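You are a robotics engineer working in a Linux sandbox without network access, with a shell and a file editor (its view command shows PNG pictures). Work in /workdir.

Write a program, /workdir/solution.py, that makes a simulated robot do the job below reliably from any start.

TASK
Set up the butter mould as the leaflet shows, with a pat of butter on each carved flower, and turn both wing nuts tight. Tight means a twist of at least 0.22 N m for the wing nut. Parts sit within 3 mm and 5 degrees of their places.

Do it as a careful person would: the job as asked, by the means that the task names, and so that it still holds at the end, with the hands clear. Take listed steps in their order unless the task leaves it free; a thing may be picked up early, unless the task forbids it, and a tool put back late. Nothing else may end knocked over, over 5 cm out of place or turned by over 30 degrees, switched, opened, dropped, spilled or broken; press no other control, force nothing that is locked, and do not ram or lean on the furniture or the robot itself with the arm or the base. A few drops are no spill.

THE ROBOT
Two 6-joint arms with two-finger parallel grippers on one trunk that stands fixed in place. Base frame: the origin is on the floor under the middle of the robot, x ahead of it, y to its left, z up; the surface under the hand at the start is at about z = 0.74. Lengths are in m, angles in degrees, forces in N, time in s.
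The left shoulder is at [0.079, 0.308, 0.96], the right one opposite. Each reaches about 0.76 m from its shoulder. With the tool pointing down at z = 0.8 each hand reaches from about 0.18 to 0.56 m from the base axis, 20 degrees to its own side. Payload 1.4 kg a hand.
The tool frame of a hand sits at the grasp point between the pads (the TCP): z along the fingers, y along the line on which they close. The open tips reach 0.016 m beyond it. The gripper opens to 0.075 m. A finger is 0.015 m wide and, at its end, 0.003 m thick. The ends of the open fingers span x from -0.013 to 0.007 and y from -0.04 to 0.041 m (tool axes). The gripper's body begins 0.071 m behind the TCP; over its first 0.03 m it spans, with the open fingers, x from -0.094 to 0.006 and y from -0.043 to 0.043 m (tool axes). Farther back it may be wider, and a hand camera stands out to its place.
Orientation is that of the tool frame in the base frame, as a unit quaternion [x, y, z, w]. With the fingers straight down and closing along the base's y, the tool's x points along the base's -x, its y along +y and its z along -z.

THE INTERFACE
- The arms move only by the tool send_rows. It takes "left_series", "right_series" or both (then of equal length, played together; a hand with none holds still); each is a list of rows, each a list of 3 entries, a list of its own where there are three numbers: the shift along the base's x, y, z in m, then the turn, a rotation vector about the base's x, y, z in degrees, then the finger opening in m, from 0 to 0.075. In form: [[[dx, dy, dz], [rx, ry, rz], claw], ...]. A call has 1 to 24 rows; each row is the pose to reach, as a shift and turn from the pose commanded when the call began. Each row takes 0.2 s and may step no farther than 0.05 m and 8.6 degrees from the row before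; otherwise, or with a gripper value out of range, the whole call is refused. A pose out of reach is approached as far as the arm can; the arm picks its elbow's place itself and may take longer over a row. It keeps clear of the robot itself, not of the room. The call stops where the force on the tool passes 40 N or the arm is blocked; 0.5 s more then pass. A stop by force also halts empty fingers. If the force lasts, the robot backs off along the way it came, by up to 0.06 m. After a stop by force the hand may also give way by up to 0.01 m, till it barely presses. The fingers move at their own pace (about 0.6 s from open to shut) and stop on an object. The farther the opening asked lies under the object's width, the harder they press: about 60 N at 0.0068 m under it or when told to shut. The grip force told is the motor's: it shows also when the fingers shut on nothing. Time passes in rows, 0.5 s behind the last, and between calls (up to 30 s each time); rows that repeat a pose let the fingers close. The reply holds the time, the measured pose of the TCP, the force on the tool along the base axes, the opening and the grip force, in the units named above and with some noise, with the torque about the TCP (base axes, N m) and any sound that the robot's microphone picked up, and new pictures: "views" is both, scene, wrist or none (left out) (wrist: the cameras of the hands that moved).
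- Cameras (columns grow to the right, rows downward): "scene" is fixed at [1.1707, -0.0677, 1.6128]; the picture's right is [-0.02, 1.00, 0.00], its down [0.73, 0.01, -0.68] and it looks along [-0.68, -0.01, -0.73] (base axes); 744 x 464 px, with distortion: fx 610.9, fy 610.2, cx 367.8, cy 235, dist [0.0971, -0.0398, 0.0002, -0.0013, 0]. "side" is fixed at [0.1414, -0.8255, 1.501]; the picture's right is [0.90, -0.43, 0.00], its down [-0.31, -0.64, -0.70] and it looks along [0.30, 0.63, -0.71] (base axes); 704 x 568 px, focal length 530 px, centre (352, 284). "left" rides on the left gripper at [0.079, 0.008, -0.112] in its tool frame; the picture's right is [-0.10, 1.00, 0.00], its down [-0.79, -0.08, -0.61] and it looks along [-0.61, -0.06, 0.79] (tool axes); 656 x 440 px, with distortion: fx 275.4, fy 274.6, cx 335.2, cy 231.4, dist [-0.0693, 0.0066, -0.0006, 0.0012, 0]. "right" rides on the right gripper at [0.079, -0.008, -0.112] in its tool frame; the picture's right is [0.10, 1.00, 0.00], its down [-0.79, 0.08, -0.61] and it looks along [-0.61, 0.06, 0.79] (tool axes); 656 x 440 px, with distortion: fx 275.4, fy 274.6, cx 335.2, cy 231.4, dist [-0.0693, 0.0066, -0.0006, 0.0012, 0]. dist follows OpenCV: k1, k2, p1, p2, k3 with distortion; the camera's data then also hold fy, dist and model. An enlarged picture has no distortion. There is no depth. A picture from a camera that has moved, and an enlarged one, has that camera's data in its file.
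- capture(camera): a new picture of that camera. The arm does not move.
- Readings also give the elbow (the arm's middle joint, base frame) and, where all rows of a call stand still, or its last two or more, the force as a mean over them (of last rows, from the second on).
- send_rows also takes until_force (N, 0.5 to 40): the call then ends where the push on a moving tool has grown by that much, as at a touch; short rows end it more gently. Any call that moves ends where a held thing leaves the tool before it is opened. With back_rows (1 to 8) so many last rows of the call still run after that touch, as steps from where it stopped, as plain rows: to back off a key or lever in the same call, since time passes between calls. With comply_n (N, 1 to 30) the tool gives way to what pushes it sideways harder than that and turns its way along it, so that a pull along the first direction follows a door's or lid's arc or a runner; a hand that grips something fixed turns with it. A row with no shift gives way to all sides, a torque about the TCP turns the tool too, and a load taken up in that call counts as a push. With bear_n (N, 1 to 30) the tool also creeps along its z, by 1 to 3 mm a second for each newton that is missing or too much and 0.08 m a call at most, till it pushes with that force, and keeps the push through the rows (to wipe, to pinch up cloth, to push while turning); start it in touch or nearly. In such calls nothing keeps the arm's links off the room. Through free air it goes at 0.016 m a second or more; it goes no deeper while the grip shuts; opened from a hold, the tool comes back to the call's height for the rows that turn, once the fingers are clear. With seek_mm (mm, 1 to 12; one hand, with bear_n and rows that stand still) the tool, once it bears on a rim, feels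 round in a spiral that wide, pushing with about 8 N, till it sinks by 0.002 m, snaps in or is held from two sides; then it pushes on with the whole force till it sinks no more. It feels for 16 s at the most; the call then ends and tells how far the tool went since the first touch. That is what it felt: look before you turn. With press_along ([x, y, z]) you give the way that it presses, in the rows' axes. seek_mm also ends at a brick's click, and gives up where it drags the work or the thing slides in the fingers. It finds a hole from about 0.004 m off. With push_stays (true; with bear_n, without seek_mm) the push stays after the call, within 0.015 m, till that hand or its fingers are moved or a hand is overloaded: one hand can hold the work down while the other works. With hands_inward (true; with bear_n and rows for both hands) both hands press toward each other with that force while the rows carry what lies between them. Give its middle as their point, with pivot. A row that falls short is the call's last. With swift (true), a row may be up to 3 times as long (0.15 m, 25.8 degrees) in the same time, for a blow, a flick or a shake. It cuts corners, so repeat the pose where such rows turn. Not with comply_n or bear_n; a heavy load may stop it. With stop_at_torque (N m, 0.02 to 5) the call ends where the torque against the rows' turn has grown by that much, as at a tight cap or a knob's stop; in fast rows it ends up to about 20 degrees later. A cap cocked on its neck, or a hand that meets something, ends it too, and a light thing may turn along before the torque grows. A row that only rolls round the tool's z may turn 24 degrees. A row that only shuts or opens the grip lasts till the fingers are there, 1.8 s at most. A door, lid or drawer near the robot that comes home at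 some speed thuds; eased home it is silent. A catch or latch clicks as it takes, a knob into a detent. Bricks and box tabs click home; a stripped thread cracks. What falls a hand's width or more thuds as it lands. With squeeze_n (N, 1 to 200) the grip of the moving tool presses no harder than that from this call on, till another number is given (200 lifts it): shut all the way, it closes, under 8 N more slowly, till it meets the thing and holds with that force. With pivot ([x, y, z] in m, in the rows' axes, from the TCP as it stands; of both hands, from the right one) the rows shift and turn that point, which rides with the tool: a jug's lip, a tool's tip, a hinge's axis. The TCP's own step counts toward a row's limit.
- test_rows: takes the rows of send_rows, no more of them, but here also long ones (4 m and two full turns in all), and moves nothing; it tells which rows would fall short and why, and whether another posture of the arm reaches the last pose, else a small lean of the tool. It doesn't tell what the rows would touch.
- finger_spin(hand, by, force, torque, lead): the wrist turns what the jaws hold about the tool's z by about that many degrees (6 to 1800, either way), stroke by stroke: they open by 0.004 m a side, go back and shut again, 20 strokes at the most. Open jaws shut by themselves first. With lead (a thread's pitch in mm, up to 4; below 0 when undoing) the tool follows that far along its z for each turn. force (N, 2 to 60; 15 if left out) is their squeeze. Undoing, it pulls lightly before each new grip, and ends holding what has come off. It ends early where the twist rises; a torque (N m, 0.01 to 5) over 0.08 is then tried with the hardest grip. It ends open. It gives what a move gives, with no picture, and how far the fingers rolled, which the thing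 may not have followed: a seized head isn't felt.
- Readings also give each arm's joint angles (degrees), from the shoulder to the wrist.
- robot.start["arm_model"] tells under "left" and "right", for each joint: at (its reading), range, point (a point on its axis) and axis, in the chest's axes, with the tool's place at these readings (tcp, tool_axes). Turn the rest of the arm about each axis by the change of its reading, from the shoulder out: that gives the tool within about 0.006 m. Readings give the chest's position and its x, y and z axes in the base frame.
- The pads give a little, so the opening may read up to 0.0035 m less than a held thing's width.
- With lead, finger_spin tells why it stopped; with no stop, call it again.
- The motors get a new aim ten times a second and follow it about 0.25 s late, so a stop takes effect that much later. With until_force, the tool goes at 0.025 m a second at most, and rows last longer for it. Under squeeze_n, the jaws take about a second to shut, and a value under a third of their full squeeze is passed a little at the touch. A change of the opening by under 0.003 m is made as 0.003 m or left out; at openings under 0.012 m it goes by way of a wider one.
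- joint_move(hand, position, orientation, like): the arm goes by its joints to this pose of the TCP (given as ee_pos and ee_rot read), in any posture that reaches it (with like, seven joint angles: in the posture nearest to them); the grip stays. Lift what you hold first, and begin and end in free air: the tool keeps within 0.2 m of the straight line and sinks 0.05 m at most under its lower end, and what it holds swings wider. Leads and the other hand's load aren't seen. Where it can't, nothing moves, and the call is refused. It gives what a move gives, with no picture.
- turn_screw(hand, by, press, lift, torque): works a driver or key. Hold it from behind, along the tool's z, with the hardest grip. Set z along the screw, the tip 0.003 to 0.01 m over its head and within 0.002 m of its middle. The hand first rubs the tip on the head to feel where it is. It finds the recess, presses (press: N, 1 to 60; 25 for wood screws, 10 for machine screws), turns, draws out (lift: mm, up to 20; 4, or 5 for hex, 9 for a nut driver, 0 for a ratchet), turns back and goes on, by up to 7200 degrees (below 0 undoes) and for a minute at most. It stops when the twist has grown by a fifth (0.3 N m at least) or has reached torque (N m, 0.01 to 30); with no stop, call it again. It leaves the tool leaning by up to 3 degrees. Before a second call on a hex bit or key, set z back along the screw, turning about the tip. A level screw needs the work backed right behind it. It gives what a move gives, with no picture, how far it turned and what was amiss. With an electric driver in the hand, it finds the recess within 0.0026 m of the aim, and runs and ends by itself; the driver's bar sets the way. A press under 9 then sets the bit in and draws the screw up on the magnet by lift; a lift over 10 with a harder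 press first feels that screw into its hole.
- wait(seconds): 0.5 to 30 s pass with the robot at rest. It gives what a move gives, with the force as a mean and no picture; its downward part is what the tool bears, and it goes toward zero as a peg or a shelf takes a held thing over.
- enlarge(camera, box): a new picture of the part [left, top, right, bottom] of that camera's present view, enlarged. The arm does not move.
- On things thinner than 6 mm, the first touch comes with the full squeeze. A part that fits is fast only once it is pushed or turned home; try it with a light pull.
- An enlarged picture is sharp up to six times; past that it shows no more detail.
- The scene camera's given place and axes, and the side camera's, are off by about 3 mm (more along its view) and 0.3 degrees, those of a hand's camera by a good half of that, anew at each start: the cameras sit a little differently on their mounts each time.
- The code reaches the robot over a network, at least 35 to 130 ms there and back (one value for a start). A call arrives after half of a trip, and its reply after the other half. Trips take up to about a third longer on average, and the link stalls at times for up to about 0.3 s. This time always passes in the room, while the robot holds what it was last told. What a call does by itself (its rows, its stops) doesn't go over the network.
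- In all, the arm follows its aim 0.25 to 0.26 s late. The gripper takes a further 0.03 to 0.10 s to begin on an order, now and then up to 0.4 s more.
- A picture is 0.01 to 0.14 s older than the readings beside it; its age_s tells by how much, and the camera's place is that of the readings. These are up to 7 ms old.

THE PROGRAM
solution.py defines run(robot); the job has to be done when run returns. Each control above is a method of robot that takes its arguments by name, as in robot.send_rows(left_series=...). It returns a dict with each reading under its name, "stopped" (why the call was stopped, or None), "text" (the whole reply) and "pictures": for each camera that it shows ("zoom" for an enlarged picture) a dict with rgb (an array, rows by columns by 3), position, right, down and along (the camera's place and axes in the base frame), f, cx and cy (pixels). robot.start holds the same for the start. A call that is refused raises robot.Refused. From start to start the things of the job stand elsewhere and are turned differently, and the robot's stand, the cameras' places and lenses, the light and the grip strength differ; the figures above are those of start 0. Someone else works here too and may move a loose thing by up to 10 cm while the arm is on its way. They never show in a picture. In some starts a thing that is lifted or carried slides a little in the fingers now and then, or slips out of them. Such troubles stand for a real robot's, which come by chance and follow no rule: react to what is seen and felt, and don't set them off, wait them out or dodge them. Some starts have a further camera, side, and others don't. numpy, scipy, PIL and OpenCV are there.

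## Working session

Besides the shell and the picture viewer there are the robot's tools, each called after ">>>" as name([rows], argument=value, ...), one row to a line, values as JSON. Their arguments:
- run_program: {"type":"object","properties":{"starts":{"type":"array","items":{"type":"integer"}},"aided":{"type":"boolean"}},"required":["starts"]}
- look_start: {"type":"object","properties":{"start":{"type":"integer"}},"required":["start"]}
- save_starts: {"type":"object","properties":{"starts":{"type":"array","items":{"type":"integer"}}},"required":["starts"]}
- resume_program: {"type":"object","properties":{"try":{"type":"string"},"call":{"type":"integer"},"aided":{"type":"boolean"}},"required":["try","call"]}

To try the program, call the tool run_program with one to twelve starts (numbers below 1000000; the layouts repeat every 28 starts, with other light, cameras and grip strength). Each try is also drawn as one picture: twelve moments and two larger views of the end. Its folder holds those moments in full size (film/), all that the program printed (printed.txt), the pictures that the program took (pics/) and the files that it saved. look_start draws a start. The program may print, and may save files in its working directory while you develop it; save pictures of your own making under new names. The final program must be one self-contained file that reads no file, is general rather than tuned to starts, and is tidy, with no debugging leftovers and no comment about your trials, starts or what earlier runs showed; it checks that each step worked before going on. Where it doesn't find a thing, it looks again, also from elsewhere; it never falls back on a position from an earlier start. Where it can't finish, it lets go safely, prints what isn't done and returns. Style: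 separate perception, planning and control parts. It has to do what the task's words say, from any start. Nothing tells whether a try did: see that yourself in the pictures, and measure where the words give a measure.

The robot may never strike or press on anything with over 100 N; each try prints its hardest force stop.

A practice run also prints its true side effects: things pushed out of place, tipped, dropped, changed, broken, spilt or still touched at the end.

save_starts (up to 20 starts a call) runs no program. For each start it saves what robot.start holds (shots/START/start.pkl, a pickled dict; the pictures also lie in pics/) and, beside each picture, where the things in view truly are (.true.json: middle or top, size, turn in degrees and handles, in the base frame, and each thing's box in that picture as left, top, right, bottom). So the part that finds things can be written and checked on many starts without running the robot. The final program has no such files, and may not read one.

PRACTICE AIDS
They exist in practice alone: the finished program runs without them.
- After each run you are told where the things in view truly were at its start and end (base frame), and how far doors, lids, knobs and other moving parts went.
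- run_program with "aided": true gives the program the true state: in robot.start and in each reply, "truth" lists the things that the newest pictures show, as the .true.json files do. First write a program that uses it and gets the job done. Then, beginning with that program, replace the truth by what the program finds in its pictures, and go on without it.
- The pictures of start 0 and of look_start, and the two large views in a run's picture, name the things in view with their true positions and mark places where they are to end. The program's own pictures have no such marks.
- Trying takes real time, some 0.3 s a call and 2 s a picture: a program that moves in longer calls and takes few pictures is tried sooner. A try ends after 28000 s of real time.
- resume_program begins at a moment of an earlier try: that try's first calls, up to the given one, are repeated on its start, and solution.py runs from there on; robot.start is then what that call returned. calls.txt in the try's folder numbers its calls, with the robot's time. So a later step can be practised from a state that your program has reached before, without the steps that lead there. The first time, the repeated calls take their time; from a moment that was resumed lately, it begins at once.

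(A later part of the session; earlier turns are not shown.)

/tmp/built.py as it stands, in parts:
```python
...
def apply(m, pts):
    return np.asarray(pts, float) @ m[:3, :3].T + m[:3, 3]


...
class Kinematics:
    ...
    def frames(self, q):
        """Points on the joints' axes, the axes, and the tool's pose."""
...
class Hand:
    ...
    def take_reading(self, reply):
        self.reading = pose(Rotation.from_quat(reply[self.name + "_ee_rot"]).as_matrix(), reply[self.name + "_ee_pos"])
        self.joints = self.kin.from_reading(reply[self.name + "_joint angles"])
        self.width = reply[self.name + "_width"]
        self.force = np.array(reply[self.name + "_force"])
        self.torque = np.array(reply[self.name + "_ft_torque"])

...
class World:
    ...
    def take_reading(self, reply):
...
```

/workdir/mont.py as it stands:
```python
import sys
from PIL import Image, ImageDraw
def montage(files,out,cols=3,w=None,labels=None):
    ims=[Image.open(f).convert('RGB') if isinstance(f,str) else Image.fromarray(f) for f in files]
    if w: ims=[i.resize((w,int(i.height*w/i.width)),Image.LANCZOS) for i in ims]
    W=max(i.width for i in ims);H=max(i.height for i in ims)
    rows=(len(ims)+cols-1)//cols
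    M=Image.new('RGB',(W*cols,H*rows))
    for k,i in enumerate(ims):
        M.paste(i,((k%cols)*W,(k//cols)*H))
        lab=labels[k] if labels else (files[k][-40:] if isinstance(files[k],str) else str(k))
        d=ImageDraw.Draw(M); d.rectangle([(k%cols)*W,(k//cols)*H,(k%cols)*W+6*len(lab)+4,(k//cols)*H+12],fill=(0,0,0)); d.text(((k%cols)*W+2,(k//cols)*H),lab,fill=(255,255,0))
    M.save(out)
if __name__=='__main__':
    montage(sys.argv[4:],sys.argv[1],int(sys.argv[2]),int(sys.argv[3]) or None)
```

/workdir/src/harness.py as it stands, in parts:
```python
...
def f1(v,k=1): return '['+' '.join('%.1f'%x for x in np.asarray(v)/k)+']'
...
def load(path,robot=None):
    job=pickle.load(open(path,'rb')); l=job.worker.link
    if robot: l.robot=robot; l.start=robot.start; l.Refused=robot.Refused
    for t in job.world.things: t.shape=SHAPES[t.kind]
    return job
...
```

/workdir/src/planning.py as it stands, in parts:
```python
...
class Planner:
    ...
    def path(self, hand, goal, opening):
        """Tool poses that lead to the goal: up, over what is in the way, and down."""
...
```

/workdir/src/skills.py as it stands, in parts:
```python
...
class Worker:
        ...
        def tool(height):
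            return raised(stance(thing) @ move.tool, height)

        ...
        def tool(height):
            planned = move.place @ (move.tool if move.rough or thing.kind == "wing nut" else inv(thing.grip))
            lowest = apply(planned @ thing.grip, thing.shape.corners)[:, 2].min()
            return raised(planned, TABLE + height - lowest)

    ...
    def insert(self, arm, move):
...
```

```bash
cd /workdir; for s in 0 5 11 17; do echo "== $s"; grep -n "TROUBLE\|spot\| > \|STOP" runs/039_start$s/log.txt | cut -c1-250 | head -50; grep CK runs/039_start$s/log.txt | tail -1; done
```

```text
== 0
17:  [45] > left hand out of reach, approached as far as the arm can: row 18 (row 18: the arm would meet the robot's body; short by 0.007 m and 0.0 degrees)
18:  [46] > left hand out of reach, approached as far as the arm can: row 1 (row 1: the arm would meet the robot's body; short by 0.005 m and 0.0 degrees)
20:  [47] > heard: thud
179:  [299] STOP stopped in row 5 (right hand): the held thing left the tool; the commanded pose is now the measured one
180:  [299] > stopped in row 5 (right hand): the held thing left the tool; the commanded pose is now the measured one
181:[299] TROUBLE stopped in row 5 (right hand): the held thing left the tool; the commanded pose is now the measured one
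184:[302 703s] spot press bar was [295.3 -418.5 740.0] ('q 0.86 share 0.98', '[290.9 -418.1 740.4]', 88, 0) [([0.279, -0.421, 0.747], -93.0, 0)]
196:[322] TROUBLE the press bar does not sit right
213:[338] TROUBLE the press bar does not sit right
246:  [435] STOP stopped in row 4 (right hand): the torque grew by the amount asked; the commanded pose is now the measured one
247:  [435] > stopped in row 4 (right hand): the torque grew by the amount asked; the commanded pose is now the measured one
289:  [548] STOP stopped in row 3 (left hand): the torque grew by the amount asked; the commanded pose is now the measured one
290:  [548] > stopped in row 3 (left hand): the torque grew by the amount asked; the commanded pose is now the measured one
CK 560 1870s real
== 5
16:  [36] STOP stopped in row 4 (left hand): the held thing left the tool; the commanded pose is now the measured one
17:  [36] > stopped in row 4 (left hand): the held thing left the tool; the commanded pose is now the measured one
18:[36] TROUBLE stopped in row 4 (left hand): the held thing left the tool; the commanded pose is now the measured one
21:[39 122s] spot wing nut was [484.3 438.7 749.0] ('q 0.84 share 1.00', '[482.9 439.9 749.0]', 9, 90) [([0.485, -0.437, 0.751], -20.0, 0), ([0.485, 0.429, 0.749], 7.0, 90)]
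25:  [43] STOP stopped in row 1 (left hand): the held thing left the tool; the commanded pose is now the measured one
26:  [43] > stopped in row 1 (left hand): the held thing left the tool; the commanded pose is now the measured one
27:[43] TROUBLE stopped in row 1 (left hand): the held thing left the tool; the commanded pose is now the measured one
32:  [48] > left hand out of reach, approached as far as the arm can: row 4 (row 4: joint 6 at its end (1 is at the shoulder); short by 0.007 m and 5.0 degrees)
35:[53] TROUBLE the grip on the wing nut failed
41:[57] TROUBLE the wing nut is not where it should be
44:  [59] > left hand out of reach, approached as far as the arm can: row 1 (row 1: joint 4 at its end (1 is at the shoulder); short by 0.01 m and 2.0 degrees)
45:[60 171s] spot wing nut was [491.4 448.6 748.3] ('q 0.88 share 1.00', '[487.3 451.8 749.0]', 75, 90) [([0.485, -0.437, 0.751], -20.0, 0), ([0.5, 0.45, 0.749], 76.0, 90)]
54:  [74] STOP stopped in row 1 (left hand): the held thing left the tool; the commanded pose is now the measured one
55:  [74] > stopped in row 1 (left hand): the held thing left the tool; the commanded pose is now the measured one
56:[74] TROUBLE stopped in row 1 (left hand): the held thing left the tool; the commanded pose is now the measured one
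61:  [79] > left hand out of reach, approached as far as the arm can: row 4 (row 4: joint 4 at its end (1 is at the shoulder); short by 0.017 m and 7.0 degrees)
62:  [80] > left hand out of reach, approached as far as the arm can: row 1 (row 1: joint 4 at its end (1 is at the shoulder); short by 0.004 m and 1.0 degrees)
63:  [82] > left hand out of reach, approached as far as the arm can: row 2 (row 2: joint 4, 6 at its end (1 is at the shoulder); short by 0.011 m and 3.0 degrees)
64:  [83] > left hand out of reach, approached as far as the arm can: row 2 (row 2: joint 4, 6 at its end (1 is at the shoulder); short by 0.009 m and 3.0 degrees)
66:  [84] STOP stopped in row 1 (left hand): the held thing left the tool; the commanded pose is now the measured one
67:  [84] > stopped in row 1 (left hand): the held thing left the tool; the commanded pose is now the measured one
68:[84] TROUBLE stopped in row 1 (left hand): the held thing left the tool; the commanded pose is now the measured one
71:  [86] > left hand out of reach, approached as far as the arm can: row 5 (row 5: joint 4, 6 at its end (1 is at the shoulder); short by 0.007 m and 1.0 degrees)
75:[88] TROUBLE the wing nut is not where it should be
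78:[91 240s] spot wing nut was [547.7 446.9 748.2] ('q 0.91 share 1.00', '[529.2 423.4 749.0]', 80, 90) [([0.485, -0.437, 0.751], -20.0, 0), ([0.54, 0.424, 0.749], 83.0, 90)]
89:[105] TROUBLE the grip on the wing nut failed
95:[109] TROUBLE the wing nut is not where it should be
98:[112 294s] spot wing nut was [539.1 435.4 748.3] ('q 0.85 share 1.00', '[547.4 442.3 749.0]', 27, 90) [([0.485, -0.437, 0.751], -20.0, 0), ([0.551, 0.435, 0.749], 30.0, 90)]
108:[125] TROUBLE the grip on the wing nut failed
256:[343] TROUBLE the press bar does not sit right
268:[360] TROUBLE the press bar does not sit right
280:[376] TROUBLE the press bar does not sit right
292:[391] TROUBLE the press bar does not sit right
304:[404] TROUBLE the press bar does not sit right
316:[419] TROUBLE the press bar does not sit right
335:[433] TROUBLE the press bar does not sit right
347:[446] TROUBLE the press bar does not sit right
359:[462] TROUBLE the press bar does not sit right
371:[475] TROUBLE the press bar does not sit right
383:[491] TROUBLE the press bar does not sit right
417:[521] TROUBLE the press bar does not go in
466:  [629] STOP stopped in row 4 (left hand): the torque grew by the amount asked; the commanded pose is now the measured one
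467:  [629] > stopped in row 4 (left hand): the torque grew by the amount asked; the commanded pose is now the measured one
499:  [725] STOP stopped in row 3 (right hand): the torque grew by the amount asked; the commanded pose is now the measured one
500:  [725] > stopped in row 3 (right hand): the torque grew by the amount asked; the commanded pose is now the measured one
CK 738 2400s real
== 11
223:[400] TROUBLE the wing nut does not come tight
294:[493] TROUBLE the wing nut does not come tight
310:  [513] STOP stopped in row 1 (left hand): the held thing left the tool; the commanded pose is now the measured one
311:  [513] > stopped in row 1 (left hand): the held thing left the tool; the commanded pose is now the measured one
312:[513] TROUBLE stopped in row 1 (left hand): the held thing left the tool; the commanded pose is now the measured one
337:  [549] STOP stopped in row 1 (left hand): the held thing left the tool; the commanded pose is now the measured one
338:  [549] > stopped in row 1 (left hand): the held thing left the tool; the commanded pose is now the measured one
339:[549] TROUBLE stopped in row 1 (left hand): the held thing left the tool; the commanded pose is now the measured one
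389:  [617] STOP stopped in row 1 (left hand): the held thing left the tool; the commanded pose is now the measured one
390:  [617] > stopped in row 1 (left hand): the held thing left the tool; the commanded pose is now the measured one
391:[617] TROUBLE stopped in row 1 (left hand): the held thing left the tool; the commanded pose is now the measured one
403:  [647] STOP stopped in row 12 (left hand): the torque grew by the amount asked; the commanded pose is now the measured one
404:  [647] > stopped in row 12 (left hand): the torque grew by the amount asked; the commanded pose is now the measured one
437:  [760] STOP stopped in row 4 (right hand): the torque grew by the amount asked; the commanded pose is now the measured one
438:  [760] > stopped in row 4 (right hand): the torque grew by the amount asked; the commanded pose is now the measured one
CK 772 2398s real
== 17
191:  [336] STOP stopped in row 14 (left hand): the torque grew by the amount asked; the commanded pose is now the measured one
192:  [336] > stopped in row 14 (left hand): the torque grew by the amount asked; the commanded pose is now the measured one
234:  [438] STOP stopped in row 4 (right hand): the torque grew by the amount asked; the commanded pose is now the measured one
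235:  [438] > stopped in row 4 (right hand): the torque grew by the amount asked; the commanded pose is now the measured one
CK 451 1582s real
```

```bash
cd /workdir; sed -n 8,28p runs/039_start0/log.txt | cut -c1-220; echo ...; sed -n 172,228p runs/039_start0/log.txt | cut -c1-200; echo == 5; sed -n 1,60p runs/039_start5/log.txt | cut -c1-200
```

```text
[28 98s] grasp miss [-1.2 -0.2 -1.1] [-0.1 0.1 0.1]
[29 98s] width 20.4 20.4
[33 109s] tilt 0.23
CK 35 140s real
[35 112s] === move carved plate left cost 8.1 lean 54 w 46 [696.8 132.4 739.9] -> [320.0 140.0 740.0] False rough
[38 122s] look l carve 0.70/105 | bad: ['leafl']
[42 127s] grasp miss [-0.1 1.1 -0.1] [0.0 0.2 -0.2]
[43 128s] width 44.8 46.0
[44 130s] look l carve 0.68/77 | bad: ['leafl']
  [45] > left hand out of reach, approached as far as the arm can: row 18 (row 18: the arm would meet the robot's body; short by 0.007 m and 0.0 degrees)
  [46] > left hand out of reach, approached as far as the arm can: row 1 (row 1: the arm would meet the robot's body; short by 0.005 m and 0.0 degrees)
[46 136s] tilt 3.47
  [47] > heard: thud
[48 139s] look l carve 0.00/0 | bad: []
CK 48 168s real
[48 139s] === move wing nut right cost 7.9 lean 40 w 46 [622.0 -210.6 748.6] -> [520.0 -300.0 749.0] False 
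[52 151s] grasp miss [0.4 0.7 -2.0] [-0.2 -0.2 0.2]
[53 153s] width 45.0 46.0
[56 162s] tilt 91.03
CK 58 197s real
[58 165s] === move wing nut right cost 3.2 lean 44 w 46 [522.8 -299.3 747.7] -> [520.0 -320.0 743.9] False 
...
[289 677s] down [0.8 0.2 0.4] [0.1 0.2 0.1] entry 0 cmd 0 F [-1.8 1.5 2.4] off [0.0 0.0 0.0] T z63 t1
[291 681s] placed [1.5 0.7 0.4] [1.1 -0.6 0.3]
    truth [0.361, -0.055, 0.82] -91.0 0 [0.804, 0.836] est [367.6 -50.4 809.6] -90.2
CK 291 889s real
[291 681s] === move press bar right cost 0.0 lean 10 w 28 [297.1 -418.1 740.1] -> [366.8 -88.0 836.9] True 
[297 694s] grasp miss [-0.2 0.7 -0.3] [-0.1 0.2 -0.2]
[298 695s] width 27.2 28.0
  [299] STOP stopped in row 5 (right hand): the held thing left the tool; the commanded pose is now the measured one
  [299] > stopped in row 5 (right hand): the held thing left the tool; the commanded pose is now the measured one
[299] TROUBLE stopped in row 5 (right hand): the held thing left the tool; the commanded pose is now the measured one
CK 299 908s real
Trouble: stopped in row 5 (right hand): the held thing left the tool; the commanded pose is now the measured one
[302 703s] spot press bar was [295.3 -418.5 740.0] ('q 0.86 share 0.98', '[290.9 -418.1 740.4]', 88, 0) [([0.279, -0.421, 0.747], -93.0, 0)]
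CK 302 916s real
[302 703s] === move press bar right cost 0.0 lean 10 w 28 [290.9 -418.1 740.4] -> [367.0 -88.0 836.9] True 
[307 712s] grasp miss [0.6 0.6 0.2] [0.2 0.1 -0.1]
[308 714s] width 27.2 28.0
[312 724s] align [-0.1 -1.8 32.4] [-0.2 -0.3 -0.1]
[316 730s] align [-0.1 -2.0 26.3] [-0.2 -0.0 0.1]
[317 733s] down [-1.3 -0.0 20.0] [0.3 0.2 0.1] entry 23 cmd 16 F [0.9 -0.6 0.0] off [0.0 0.0 0.0] T z117 t0
[319 736s] down [-0.4 -0.9 17.2] [0.8 0.0 -0.0] entry 23 cmd 16 F [-0.2 0.1 0.9] off [0.9 0.0 -0.1] T z114 t0
[320 739s] down [-0.7 -0.6 -0.2] [0.4 -0.0 0.1] entry 0 cmd 0 F [1.0 0.3 3.0] off [0.9 0.0 -0.1] T z97 t1
[322 743s] placed [-0.0 -1.0 3.2] [0.3 -1.5 -0.1]
    truth [0.358, -0.092, 0.844] 89.0 0 [0.837, 0.851] est [365.9 -87.7 847.1] -90.6
[322] TROUBLE the press bar does not sit right
CK 322 978s real
Trouble: the press bar does not sit right
[324 746s] === move press bar right cost 0.0 lean 10 w 28 [365.9 -87.9 840.1] -> [366.8 -87.9 836.9] True 
[327 752s] grasp miss [-0.3 -0.3 0.7] [0.3 0.3 0.2]
[328 753s] width 27.0 28.0
[330 757s] look r press 0.64/88 base 0.97/115 | bad: []
[331 759s] look r press 0.76/89 base 1.00/112 | bad: []
[332 760s] look r press 0.70/87 base 1.00/107 | bad: []
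[332 760s] align [1.0 -1.7 32.1] [-0.1 -1.3 0.0]
[333 760s] glance press 0.31/526 base 0.92/368 | bad: ['press']
[334 763s] look r press 0.67/87 base 1.00/109 | bad: []
[334 763s] align [0.0 0.0 26.1] [0.0 -0.3 -0.1]
[335 766s] down [0.5 0.3 13.4] [0.1 1.0 -0.0] entry 23 cmd 16 F [-0.4 -0.7 0.4] off [0.0 0.0 0.0] T z98 t4
[336 768s] down [0.7 0.7 2.1] [-0.1 -0.2 -0.1] entry 0 cmd 0 F [-1.9 -0.3 4.0] off [0.0 0.0 0.0] T z97 t1
[338 772s] placed [-0.1 0.5 4.5] [-0.5 -2.3 -0.3]
    truth [0.36, -0.093, 0.844] 89.0 0 [0.837, 0.851] est [367.3 -87.4 848.4] -90.8
[338] TROUBLE the press bar does not sit right
CK 338 1027s real
Trouble: the press bar does not sit right
[340 776s] === move press bar right cost 0.0 lean 10 w 28 [367.2 -87.7 841.4] -> [366.7 -87.8 836.9] True 
[343 782s] grasp miss [0.9 -0.3 -0.7] [0.6 0.1 0.1]
[344 784s] width 27.0 28.0
[347 789s] align [0.3 -0.6 31.8] [0.1 0.0 0.1]
[350 793s] align [1.0 0.7 26.3] [-0.2 -0.2 -0.0]
[351 796s] down [0.9 1.0 16.1] [-0.1 -0.2 -0.1] entry 23 cmd 16 F [-0.4 -0.4 -0.1] off [0.0 0.0 0.0] T z112 t1
[352 798s] down [0.7 1.0 0.6] [-0.2 -0.9 -0.0] entry 0 cmd 0 F [0.2 -0.5 2.6] off [0.0 0.0 0.0] T z97 t1
[354 802s] placed [0.0 0.8 -1.2] [-0.2 0.3 -0.1]
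    truth [0.36, -0.093, 0.844] 89.0 0 [0.837, 0.851] est [367.6 -87.9 842.7] -90.6
CK 354 1075s real
[354 802s] === move wing nut right cost 0.1 lean 0 w 18 [520.6 -314.5 738.8] -> [365.7 -205.8 858.0] True 
[357 809s] grasp miss [-0.5 0.3 -0.4] [0.0 0.1 -0.1]
[358 811s] width 17.0 18.0
== 5
CK 11 75s real
[11 48s] === move wing nut right cost 3.2 lean -38 w 46 [472.9 -117.4 748.8] -> [480.0 -440.0 741.9] False 
[13 62s] look r wing  0.97/91 | bad: ['slate']
[14 63s] grasp miss [0.4 -1.3 -0.6] [0.3 -0.2 -0.2]
[15 66s] width 45.1 46.0
[18 74s] tilt 11.29
CK 20 100s real
[20 77s] === move wing nut left cost 9.5 lean -10 w 46 [235.2 38.3 749.1] -> [480.0 440.0 749.0] False 
[24 88s] grasp miss [-0.2 1.4 1.2] [0.2 -0.2 0.0]
[25 91s] width 45.1 46.0
[29 102s] tilt 91.53
CK 31 127s real
[31 104s] === move wing nut left cost 3.8 lean -24 w 46 [483.0 439.2 748.8] -> [480.0 440.0 743.9] False 
[34 112s] grasp miss [0.0 -1.2 -0.8] [-0.0 0.0 -0.0]
[35 114s] width 44.0 46.0
  [36] STOP stopped in row 4 (left hand): the held thing left the tool; the commanded pose is now the measured one
  [36] > stopped in row 4 (left hand): the held thing left the tool; the commanded pose is now the measured one
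[36] TROUBLE stopped in row 4 (left hand): the held thing left the tool; the commanded pose is now the measured one
CK 36 139s real
Trouble: stopped in row 4 (left hand): the held thing left the tool; the commanded pose is now the measured one
[39 122s] spot wing nut was [484.3 438.7 749.0] ('q 0.84 share 1.00', '[482.9 439.9 749.0]', 9, 90) [([0.485, -0.437, 0.751], -20.0, 0), ([0.485, 0.429, 0.749], 7.0, 90)]
CK 39 145s real
[39 122s] === move wing nut left cost 3.8 lean -24 w 46 [482.9 439.9 749.0] -> [480.0 440.0 743.9] False 
[42 131s] grasp miss [0.5 -1.2 -0.3] [0.2 0.2 -0.3]
  [43] STOP stopped in row 1 (left hand): the held thing left the tool; the commanded pose is now the measured one
  [43] > stopped in row 1 (left hand): the held thing left the tool; the commanded pose is now the measured one
[43] TROUBLE stopped in row 1 (left hand): the held thing left the tool; the commanded pose is now the measured one
CK 43 157s real
Trouble: stopped in row 1 (left hand): the held thing left the tool; the commanded pose is now the measured one
[45 138s] === move wing nut left cost 3.8 lean -24 w 46 [483.5 439.6 748.4] -> [480.0 440.0 743.9] False 
[46 139s] look l wing  0.22/93 | bad: ['wing ']
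  [48] > left hand out of reach, approached as far as the arm can: row 4 (row 4: joint 6 at its end (1 is at the shoulder); short by 0.007 m and 5.0 degrees)
[52 151s] grasp miss [-4.3 0.9 5.2] [-0.2 0.1 -4.4]
[53 155s] width 15.4 46.0
[53] TROUBLE the grip on the wing nut failed
CK 53 175s real
Trouble: the grip on the wing nut failed
[55 158s] === move wing nut left cost 4.4 lean 54 w 46 [491.3 448.7 748.3] -> [480.0 440.0 743.9] False 
[56 164s] look l wing  0.21/72 | bad: ['wing ']
[57 165s] look l wing  0.54/75 | bad: ['wing ']
[57] TROUBLE the wing nut is not where it should be
CK 57 184s real
Trouble: the wing nut is not where it should be
  [59] > left hand out of reach, approached as far as the arm can: row 1 (row 1: joint 4 at its end (1 is at the shoulder); short by 0.01 m and 2.0 degrees)
[60 171s] spot wing nut was [491.4 448.6 748.3] ('q 0.88 share 1.00', '[487.3 451.8 749.0]', 75, 90) [([0.485, -0.437, 0.751], -20.0, 0), ([0.5, 0.45, 0.749], 76.0, 90)]
CK 60 190s real
[60 171s] === move wing nut left cost 8.3 lean 0 w 46 [487.3 451.8 749.0] -> [540.0 440.0 749.0] False 
[63 178s] grasp miss [-0.8 -0.3 -0.7] [0.1 -0.1 0.0]
[64 180s] width 44.0 46.0
[67 188s] tilt 90.41
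CK 69 210s real
[69 190s] === move wing nut left cost 3.8 lean -16 w 46 [539.9 440.3 748.4] -> [480.0 440.0 743.9] False 
[73 201s] grasp miss [2.7 0.1 2.7] [0.5 0.7 -0.2]
  [74] STOP stopped in row 1 (left hand): the held thing left the tool; the commanded pose is now the measured one
  [74] > stopped in row 1 (left hand): the held thing left the tool; the commanded pose is now the measured one
[74] TROUBLE stopped in row 1 (left hand): the held thing left the tool; the commanded pose is now the measured one
CK 74 223s real
Trouble: stopped in row 1 (left hand): the held thing left the tool; the commanded pose is now the measured one
[76 208s] === move wing nut left cost 3.8 lean -16 w 46 [540.1 440.2 748.3] -> [480.0 440.0 743.9] False 
[77 210s] look l wing  0.16/94 | bad: ['wing ']
```

```bash
cd /workdir; for s in 0 5 11 17; do echo "== $s"; grep -A7 "tilt [89][0-9]\." runs/039_start$s/log.txt | grep "tilt\|move\|width" | cut -c1-130; done; python mont.py v/m.png 3 600 runs/039_start0/ov/04{4,5,8}.jpg runs/039_start5/ov/0{31,34,73}.jpg; sed -n 186,330p runs/039_start11/log.txt | cut -c1-130 | grep -v "^CK\|^Trouble\|  > " | head -75
```

```text
== 0
[56 162s] tilt 91.03
[58 165s] === move wing nut right cost 3.2 lean 44 w 46 [522.8 -299.3 747.7] -> [520.0 -320.0 743.9] False 
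[62 175s] width 43.8 46.0
[65 184s] tilt 25.06
[74 204s] width 15.8 16
== 5
[29 102s] tilt 91.53
[31 104s] === move wing nut left cost 3.8 lean -24 w 46 [483.0 439.2 748.8] -> [480.0 440.0 743.9] False 
[35 114s] width 44.0 46.0
[67 188s] tilt 90.41
[69 190s] === move wing nut left cost 3.8 lean -16 w 46 [539.9 440.3 748.4] -> [480.0 440.0 743.9] False 
[98 257s] tilt 89.33
[100 260s] === move wing nut left cost 3.8 lean -16 w 46 [539.2 435.3 748.2] -> [480.0 440.0 743.9] False 
[105 276s] width 11.9 46.0
[119 312s] tilt 90.11
[121 315s] === move wing nut left cost 4.4 lean -34 w 46 [477.2 439.3 748.5] -> [480.0 440.0 743.9] False 
[125 325s] width 36.2 46.0
== 11
== 17
[19 87s] tilt 91.19
[21 90s] === move wing nut left cost 5.7 lean -24 w 46 [575.6 211.5 748.8] -> [500.0 240.0 743.9] False 
[26 104s] width 44.5 46.0
[29 114s] tilt 21.94
[343 840s] look l wing  0.76/86 base 1.00/120 | bad: ['press']
[345 852s] stroke h114.6 w16.0 False 0.04 yaw -99 0.76 (95.0, 113)
[348 860s] look l wing  0.72/86 base 1.00/114 | bad: []
[351 872s] stroke h114.2 w16.0 False 0.06 yaw 87 0.72 (-83.0, 113)
[357 890s] stroke h113.3 w17.1 False 0.03 yaw -84 0.88 (-105.0, 113)
[359 897s] look l wing  0.59/91 base 1.00/118 | bad: ['wing ']
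[360 898s] look l wing  0.56/85 base 0.99/118 | bad: ['wing ']
[361 901s] stroke h112.7 w44.6 False -0.02 yaw -102 0.56 (-11.0, 113)
[363 903s] look l wing  0.59/84 base 1.00/122 | bad: ['press', 'wing ']
[364 904s] look l wing  0.58/85 base 1.00/120 | bad: ['press', 'wing ']
[365 906s] stroke h112.4 w44.8 False 0.06 yaw -99 0.58 (-11.0, 113)
[367 908s] look l wing  0.55/83 base 1.00/118 | bad: ['wing ']
[368 910s] look l wing  0.57/91 base 1.00/118 | bad: ['wing ']
[369 912s] stroke h112.3 w43.7 False 0.05 yaw -98 0.57 (-11.0, 113)
[371 914s] look l wing  0.62/76 base 1.00/116 | bad: []
[372 915s] look l wing  0.70/69 base 1.00/116 | bad: []
[373 917s] stroke h112.3 w44.6 False 0.03 yaw -107 0.70 (-11.0, 113)
[375 920s] look l wing  0.52/95 base 0.99/131 | bad: ['leafl', 'wing ']
[376 921s] look l wing  0.59/99 base 0.99/131 | bad: ['leafl', 'wing ']
[377 923s] look l wing  0.53/88 base 0.92/135 | bad: ['carve', 'wing ']
[378 925s] look l wing  0.49/85 base 0.91/135 | bad: ['wing ']
[379 927s] stroke h112.9 w44.6 False -0.02 yaw -95 0.49 (-11.0, 113)
[381 929s] look l wing  0.49/94 base 0.94/136 | bad: ['wing ']
[382 930s] look l wing  0.57/88 base 0.94/135 | bad: ['wing ']
[383 932s] stroke h112.5 w44.6 False 0.04 yaw -98 0.57 (-11.0, 113)
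[385 934s] look l wing  0.50/94 base 0.96/134 | bad: ['wing ']
[386 936s] look l wing  0.66/73 base 0.96/131 | bad: []
[387 938s] stroke h112.7 w44.6 False 0.07 yaw -106 0.66 (-11.0, 113)
[389 940s] look l wing  0.53/96 base 0.95/115 | bad: ['leafl', 'wing ']
[390 941s] look l wing  0.69/78 base 0.95/114 | bad: ['leafl']
[391 943s] stroke h113.1 w44.6 False 0.05 yaw -108 0.69 (-11.0, 113)
[393 945s] look l wing  0.52/87 base 0.99/128 | bad: ['leafl', 'wing ', 'board']
[394 947s] look l wing  0.57/93 base 0.98/130 | bad: ['leafl', 'wing ', 'board']
[395 949s] stroke h112.4 w44.5 False 0.01 yaw -102 0.57 (-11.0, 113)
[397 951s] look l wing  0.55/91 base 0.95/115 | bad: ['leafl', 'wing ']
[398 952s] look l wing  0.54/90 base 0.93/114 | bad: ['wing ']
[399 954s] stroke h112.4 w44.6 False -0.04 yaw -102 0.54 (-11.0, 113)
[400] TROUBLE the wing nut does not come tight
[403 959s] look l wing  0.51/75 base 0.92/102 | bad: ['wing ']
[404 961s] look l wing  0.44/72 base 0.91/103 | bad: ['wing ']
[406 964s] look l wing  0.66/76 base 0.95/116 | bad: ['leafl', 'board']
[407 966s] stroke h112.8 w44.6 False 0.04 yaw -113 0.66 (-11.0, 113)
[409 968s] look l wing  0.54/88 base 0.90/133 | bad: ['leafl', 'press', 'wing ', 'board']
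[410 969s] look l wing  0.50/97 base 0.87/134 | bad: ['leafl', 'press', 'wing ', 'board']
[411 972s] stroke h112.8 w44.3 False -0.02 yaw -113 0.50 (-11.0, 113)
[413 974s] look l wing  0.53/86 base 0.91/125 | bad: ['leafl', 'wing ', 'board']
[414 975s] look l wing  0.53/84 base 0.82/126 | bad: ['leafl', 'wing ']
[415 977s] stroke h112.8 w44.5 False -0.03 yaw -113 0.53 (-11.0, 113)
[417 979s] look l wing  0.51/97 base 0.99/133 | bad: ['leafl', 'press', 'wing ', 'board']
[418 981s] look l wing  0.53/92 base 0.91/135 | bad: ['leafl', 'press', 'wing ', 'board']
[419 983s] stroke h112.8 w44.5 False -0.06 yaw -113 0.53 (-11.0, 113)
[421 985s] look l wing  0.48/93 base 1.00/138 | bad: ['leafl', 'press', 'wing ', 'board']
[422 986s] look l wing  0.55/89 base 0.84/131 | bad: ['leafl', 'press', 'wing ', 'board']
[423 988s] stroke h112.5 w44.3 False 0.02 yaw -108 0.55 (-11.0, 113)
[425 990s] look l wing  0.59/86 base 0.99/114 | bad: ['leafl', 'press', 'wing ', 'board']
[426 992s] look l wing  0.59/85 base 0.99/114 | bad: ['leafl', 'press', 'wing ', 'board']
[427 994s] stroke h112.2 w44.6 False -0.01 yaw -102 0.59 (-11.0, 113)
[429 996s] look l wing  0.54/90 base 0.85/114 | bad: ['wing ']
[430 998s] look l wing  0.59/86 base 0.82/113 | bad: ['wing ']
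[431 1000s] stroke h112.8 w44.6 False 0.0 yaw -105 0.59 (-11.0, 113)
[433 1001s] look l wing  0.57/96 base 1.00/115 | bad: ['leafl', 'press', 'wing ', 'board']
[434 1003s] look l wing  0.53/93 base 1.00/114 | bad: ['leafl', 'press', 'wing ', 'board']
[435 1005s] stroke h112.8 w44.6 False 0.03 yaw -105 0.53 (-11.0, 113)
[437 1007s] look l wing  0.57/89 base 0.99/115 | bad: ['leafl', 'press', 'wing ', 'board']
[438 1009s] look l wing  0.67/80 base 1.00/116 | bad: ['leafl', 'press', 'board']
[439 1011s] stroke h112.5 w44.6 False -0.05 yaw -106 0.67 (-11.0, 113)
[441 1013s] look l wing  0.54/87 base 0.99/114 | bad: ['leafl', 'press', 'wing ', 'board']
[442 1014s] look l wing  0.60/83 base 0.99/116 | bad: ['leafl', 'press', 'board']
[443 1016s] stroke h112.8 w44.6 False 0.02 yaw -106 0.60 (-11.0, 113)
[445 1018s] look l wing  0.60/77 base 0.99/115 | bad: ['leafl', 'board']
[446 1020s] look l wing  0.53/93 base 1.00/115 | bad: ['leafl', 'wing ', 'board']
[447 1022s] stroke h112.8 w44.6 False -0.01 yaw -106 0.53 (-11.0, 113)
[449 1023s] look l wing  0.56/94 base 0.98/114 | bad: ['leafl', 'press', 'wing ', 'board']
[450 1025s] look l wing  0.66/75 base 0.99/113 | bad: ['leafl', 'press', 'board']
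[451 1027s] stroke h112.8 w44.6 False 0.04 yaw -107 0.66 (-11.0, 113)Traceback (most recent call last):
  File "/workdir/mont.py", line 15, in <module>
    montage(sys.argv[4:],sys.argv[1],int(sys.argv[2]),int(sys.argv[3]) or None)
    ~~~~~~~^^^^^^^^^^^^^^^^^^^^^^^^^^^^^^^^^^^^^^^^^^^^^^^^^^^^^^^^^^^^^^^^^^^^
  File "/workdir/mont.py", line 4, in montage
    ims=[Image.open(f).convert('RGB') if isinstance(f,str) else Image.fromarray(f) for f in files]
         ~~~~~~~~~~^^^
    fp = builtins.open(filename, "rb")
FileNotFoundError: [Errno 2] No such file or directory: 'runs/039_start0/ov/045.jpg'
```

View /workdir/v/m.png

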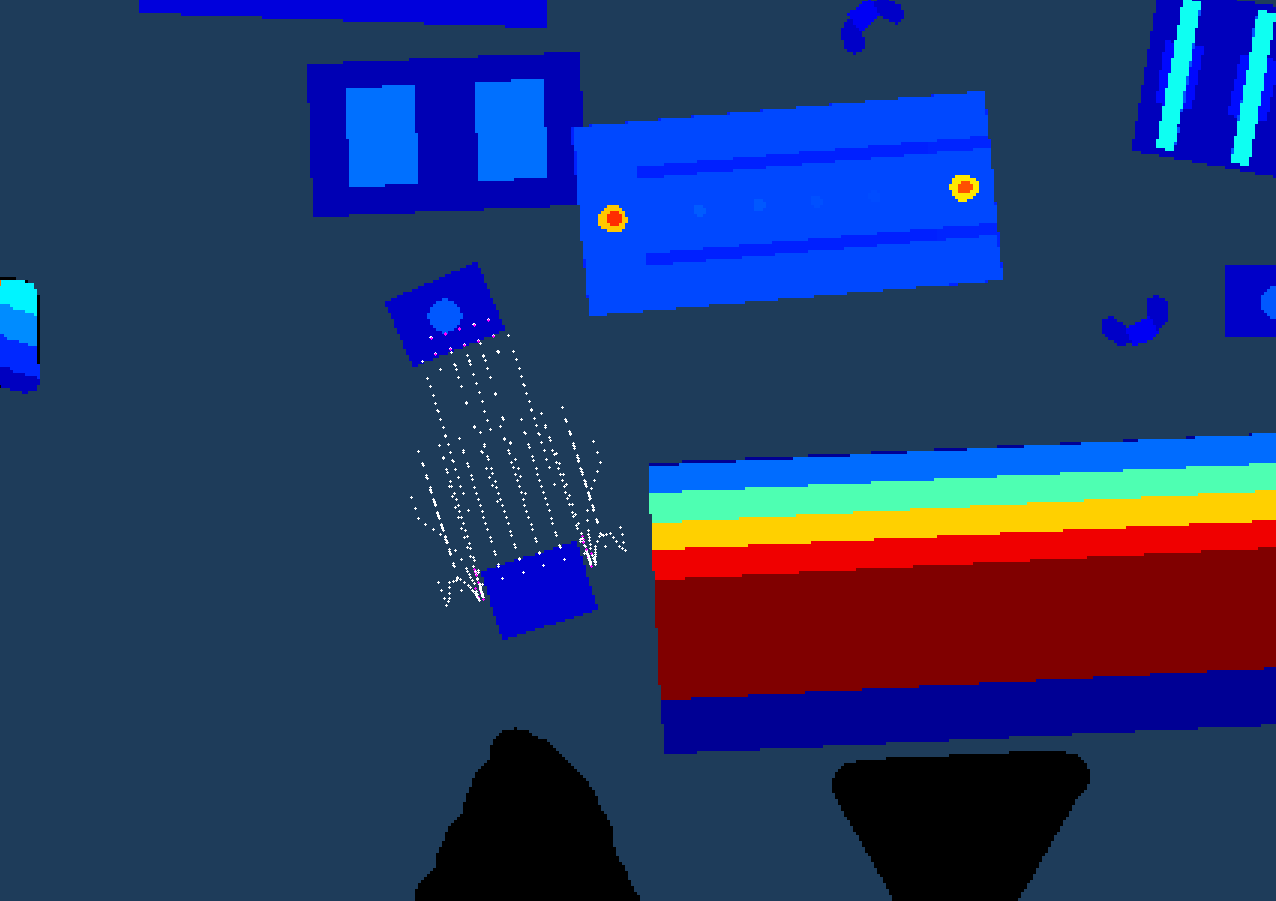

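```bash
cd /workdir; sed -n 176,194p runs/039_start11/log.txt | cut -c1-130; ls runs/039_start11/ov | tr '\n' ' ' | grep -o "3[2-6][0-9].jpg" | tr '\n' ' '; cat > crop.py <<'EOF'
import sys,cv2,numpy as np
# crop.py out cols x0 y0 x1 y1 scale files
out,cols=sys.argv[1],int(sys.argv[2]); x0,y0,x1,y1=map(int,sys.argv[3:7]); k=float(sys.argv[7]); ims=[]
for f in sys.argv[8:]:
    im=cv2.imread(f)
    if im is None: print('no',f); continue
    im=cv2.resize(im[y0:y1,x0:x1],None,fx=k,fy=k,interpolation=cv2.INTER_CUBIC if k>1 else cv2.INTER_AREA); cv2.putText(im,f.split('/')[-1][:12],(3,14),0,.5,(0,255,255),1); ims.append(im)
h=max(i.shape[0] for i in ims); w=max(i.shape[1] for i in ims); ims=[np.pad(i,((0,h-i.shape[0]),(0,w-i.shape[1]),(0,0))) for i in ims]
ims+=[ims[0]*0]*(-len(ims)%cols)
cv2.imwrite(out,np.vstack([np.hstack(ims[i:i+cols]) for i in range(0,len(ims),cols)]))
EOF
python crop.py v/m.png 4 480 300 860 600 1 runs/039_start11/ov/{343,344,348,350,354,356,359,361,360}.jpg
```

```text
[317 750s] look l wing  0.62/86 base 1.00/132 | bad: []
[318 752s] look l wing  0.63/82 base 1.00/132 | bad: []
[320 762s] stroke h115.8 w16.0 False 0.02 yaw 71 0.63 (-82.0, 115)
[326 780s] stroke h115.7 w17.3 False 0.03 yaw -82 0.87 (-105.0, 115)
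[330 797s] stroke h115.9 w17.1 False 0.04 yaw -105 0.89 (80.0, 115)
[332 804s] look l wing  0.93/87 base 1.00/118 | bad: ['press']
[334 815s] stroke h115.5 w15.8 False 0.07 yaw 79 0.93 (-84.0, 114)
[337 822s] look l wing  0.69/93 base 0.99/114 | bad: []
[338 828s] look l wing  0.74/89 base 0.99/146 | bad: []
[340 833s] stroke h114.7 w16.7 False -0.03 yaw -89 0.74 (-94.0, 114)
[343 840s] look l wing  0.76/86 base 1.00/120 | bad: ['press']
[345 852s] stroke h114.6 w16.0 False 0.04 yaw -99 0.76 (95.0, 113)
[348 860s] look l wing  0.72/86 base 1.00/114 | bad: []
[351 872s] stroke h114.2 w16.0 False 0.06 yaw 87 0.72 (-83.0, 113)
[357 890s] stroke h113.3 w17.1 False 0.03 yaw -84 0.88 (-105.0, 113)
[359 897s] look l wing  0.59/91 base 1.00/118 | bad: ['wing ']
[360 898s] look l wing  0.56/85 base 0.99/118 | bad: ['wing ']
[361 901s] stroke h112.7 w44.6 False -0.02 yaw -102 0.56 (-11.0, 113)
[363 903s] look l wing  0.59/84 base 1.00/122 | bad: ['press', 'wing ']
323.jpg 324.jpg 328.jpg 332.jpg 337.jpg 338.jpg 343.jpg 348.jpg 354.jpg 355.jpg 359.jpg 360.jpg 363.jpg 364.jpg 367.jpg 368.jpg no runs/039_start11/ov/344.jpg
no runs/039_start11/ov/350.jpg
no runs/039_start11/ov/356.jpg
no runs/039_start11/ov/361.jpg[ WARN:0@0.026] global loadsave.cpp:275 findDecoder imread_('runs/039_start11/ov/344.jpg'): can't open/read file: check file path/integrity
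[ WARN:0@0.035] global loadsave.cpp:275 findDecoder imread_('runs/039_start11/ov/350.jpg'): can't open/read file: check file path/integrity
[ WARN:0@0.041] global loadsave.cpp:275 findDecoder imread_('runs/039_start11/ov/356.jpg'): can't open/read file: check file path/integrity
[ WARN:0@0.046] global loadsave.cpp:275 findDecoder imread_('runs/039_start11/ov/361.jpg'): can't open/read file: check file path/integrity
```

View /workdir/v/m.png

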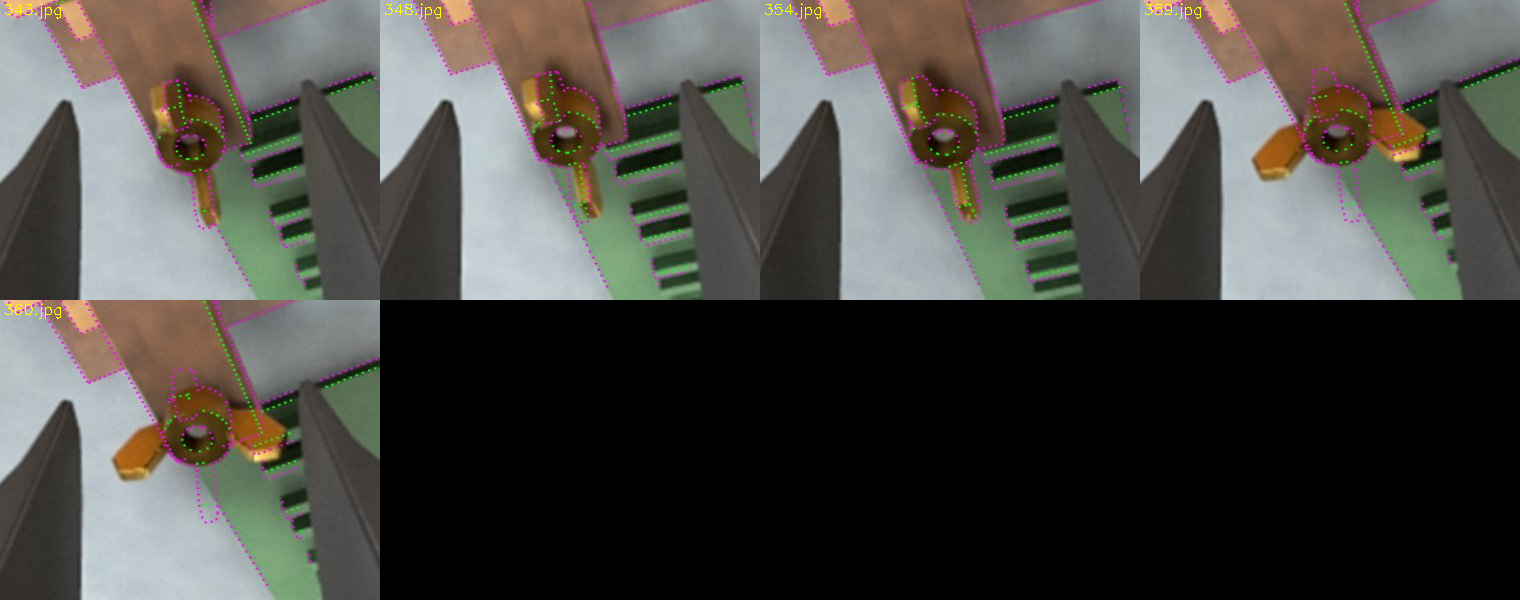

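```bash
cd /workdir; cat > /tmp/d.py <<'EOF'
import sys; sys.path.insert(0,'/workdir/src')
from harness import *
job=load('runs/039_start0/ck/035.pkl'); w=job.world; h=w.hands['left']
ims=[]
for n in range(44,50):
    k,kw,r=pickle.load(open('runs/039_start0/rec/%03d.pkl'%n,'rb')); w.take_reading(r)
    P=apply(h.tool,CLOUD.hull); J=h.kin.frames(h.joints)[0]
    print(n,f1(h.tool[:3,3],MM),f1(h.joints,DEG),'w%.1f'%(h.width/MM),f1(h.force),'hull minx',f1(P[P[:,0].argmin()],MM),'wrist',f1(J[3],MM),f1(J[4],MM),[(t['centre'],t['tilt']) for t in r.get('truth') or [] if t['name']=='carved plate'])
    if r['pictures']: ims.append(list(r['pictures'].values())[0]['rgb'])
cv2.imwrite('v/m.png',np.hstack(ims[:3])[:,:,::-1])
EOF
python /tmp/d.py; grep -n "move carved" -A3 runs/039_start0/log.txt | cut -c1-150 | tail -12
```

```text
44 [671.7 122.1 787.5] [-22.6 65.3 47.4 19.9 28.8 -23.9] w44.8 [0.4 -0.2 -1.5] hull minx [513.4 95.3 800.3] wrist [514.6 110.7 972.8] [564.8 89.8 922.6] [([0.702, 0.125, 0.774], 1), ([0.592, -0.404, 0.746], 0)]
45 [305.0 121.7 867.7] [-57.9 17.1 106.5 66.5 51.9 -101.9] w44.8 [-1.2 3.7 0.1] hull minx [170.2 34.1 878.1] wrist [223.4 39.3 1072.6] [216.4 50.4 999.8] [([0.329, 0.142, 0.855], 1), ([0.592, -0.404, 0.746], 0)]
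46 [304.5 121.7 866.9] [-57.9 17.2 106.5 66.5 51.9 -101.9] w44.8 [0.1 -0.2 0.3] hull minx [169.8 34.0 877.2] wrist [223.5 39.2 1072.1] [216.5 50.4 999.4] [([0.329, 0.142, 0.854], 1), ([0.592, -0.404, 0.746], 0)]
47 [304.5 121.7 867.0] [-57.9 17.2 106.5 66.5 51.9 -101.9] w74.8 [0.4 -0.4 -0.3] hull minx [169.8 34.0 877.3] wrist [223.5 39.2 1072.1] [216.5 50.4 999.4] [([0.329, 0.142, 0.746], 0), ([0.592, -0.404, 0.746], 0)]
48 [307.0 122.3 1028.2] [-58.0 6.7 81.3 101.2 53.0 -102.7] w74.8 [-0.7 -0.4 0.1] hull minx [172.2 50.8 1146.2] wrist [220.5 43.0 1230.9] [214.1 53.2 1157.9] [([0.329, 0.142, 0.746], 0), ([0.592, -0.404, 0.746], 0)]
49 [248.1 459.6 980.0] [38.3 2.9 87.9 88.6 -0.3 11.6] w74.8 [0.2 -0.5 0.5] hull minx [150.9 426.7 1103.1] wrist [284.0 476.9 1220.0] [284.5 477.3 1146.0] [([0.329, 0.142, 0.746], 0), ([0.592, -0.404, 0.746], 0)]
14-[42 127s] grasp miss [-0.1 1.1 -0.1] [0.0 0.2 -0.2]
15-[43 128s] width 44.8 46.0
--
50:[100 265s] === move carved plate right cost 0.1 lean 20 w 46 [328.8 147.0 739.7] -> [365.7 -128.5 763.7] True 
51-[102 275s] look r carve 0.51/113 | bad: ['carve']
52-[107 283s] grasp miss [0.4 0.2 -0.4] [-0.1 -0.1 0.1]
53-[108 284s] width 45.0 46.0
--
61:[117 302s] === move carved plate right cost 0.8 lean 20 w 46 [602.3 -397.8 739.5] -> [366.4 -51.0 763.6] True 
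62-[120 313s] grasp miss [-0.1 -0.8 -1.0] [-0.3 -0.0 -0.1]
63-[121 314s] width 45.0 46.0
64-[124 324s] align [1.2 0.3 13.0] [0.3 -0.5 0.1]
```

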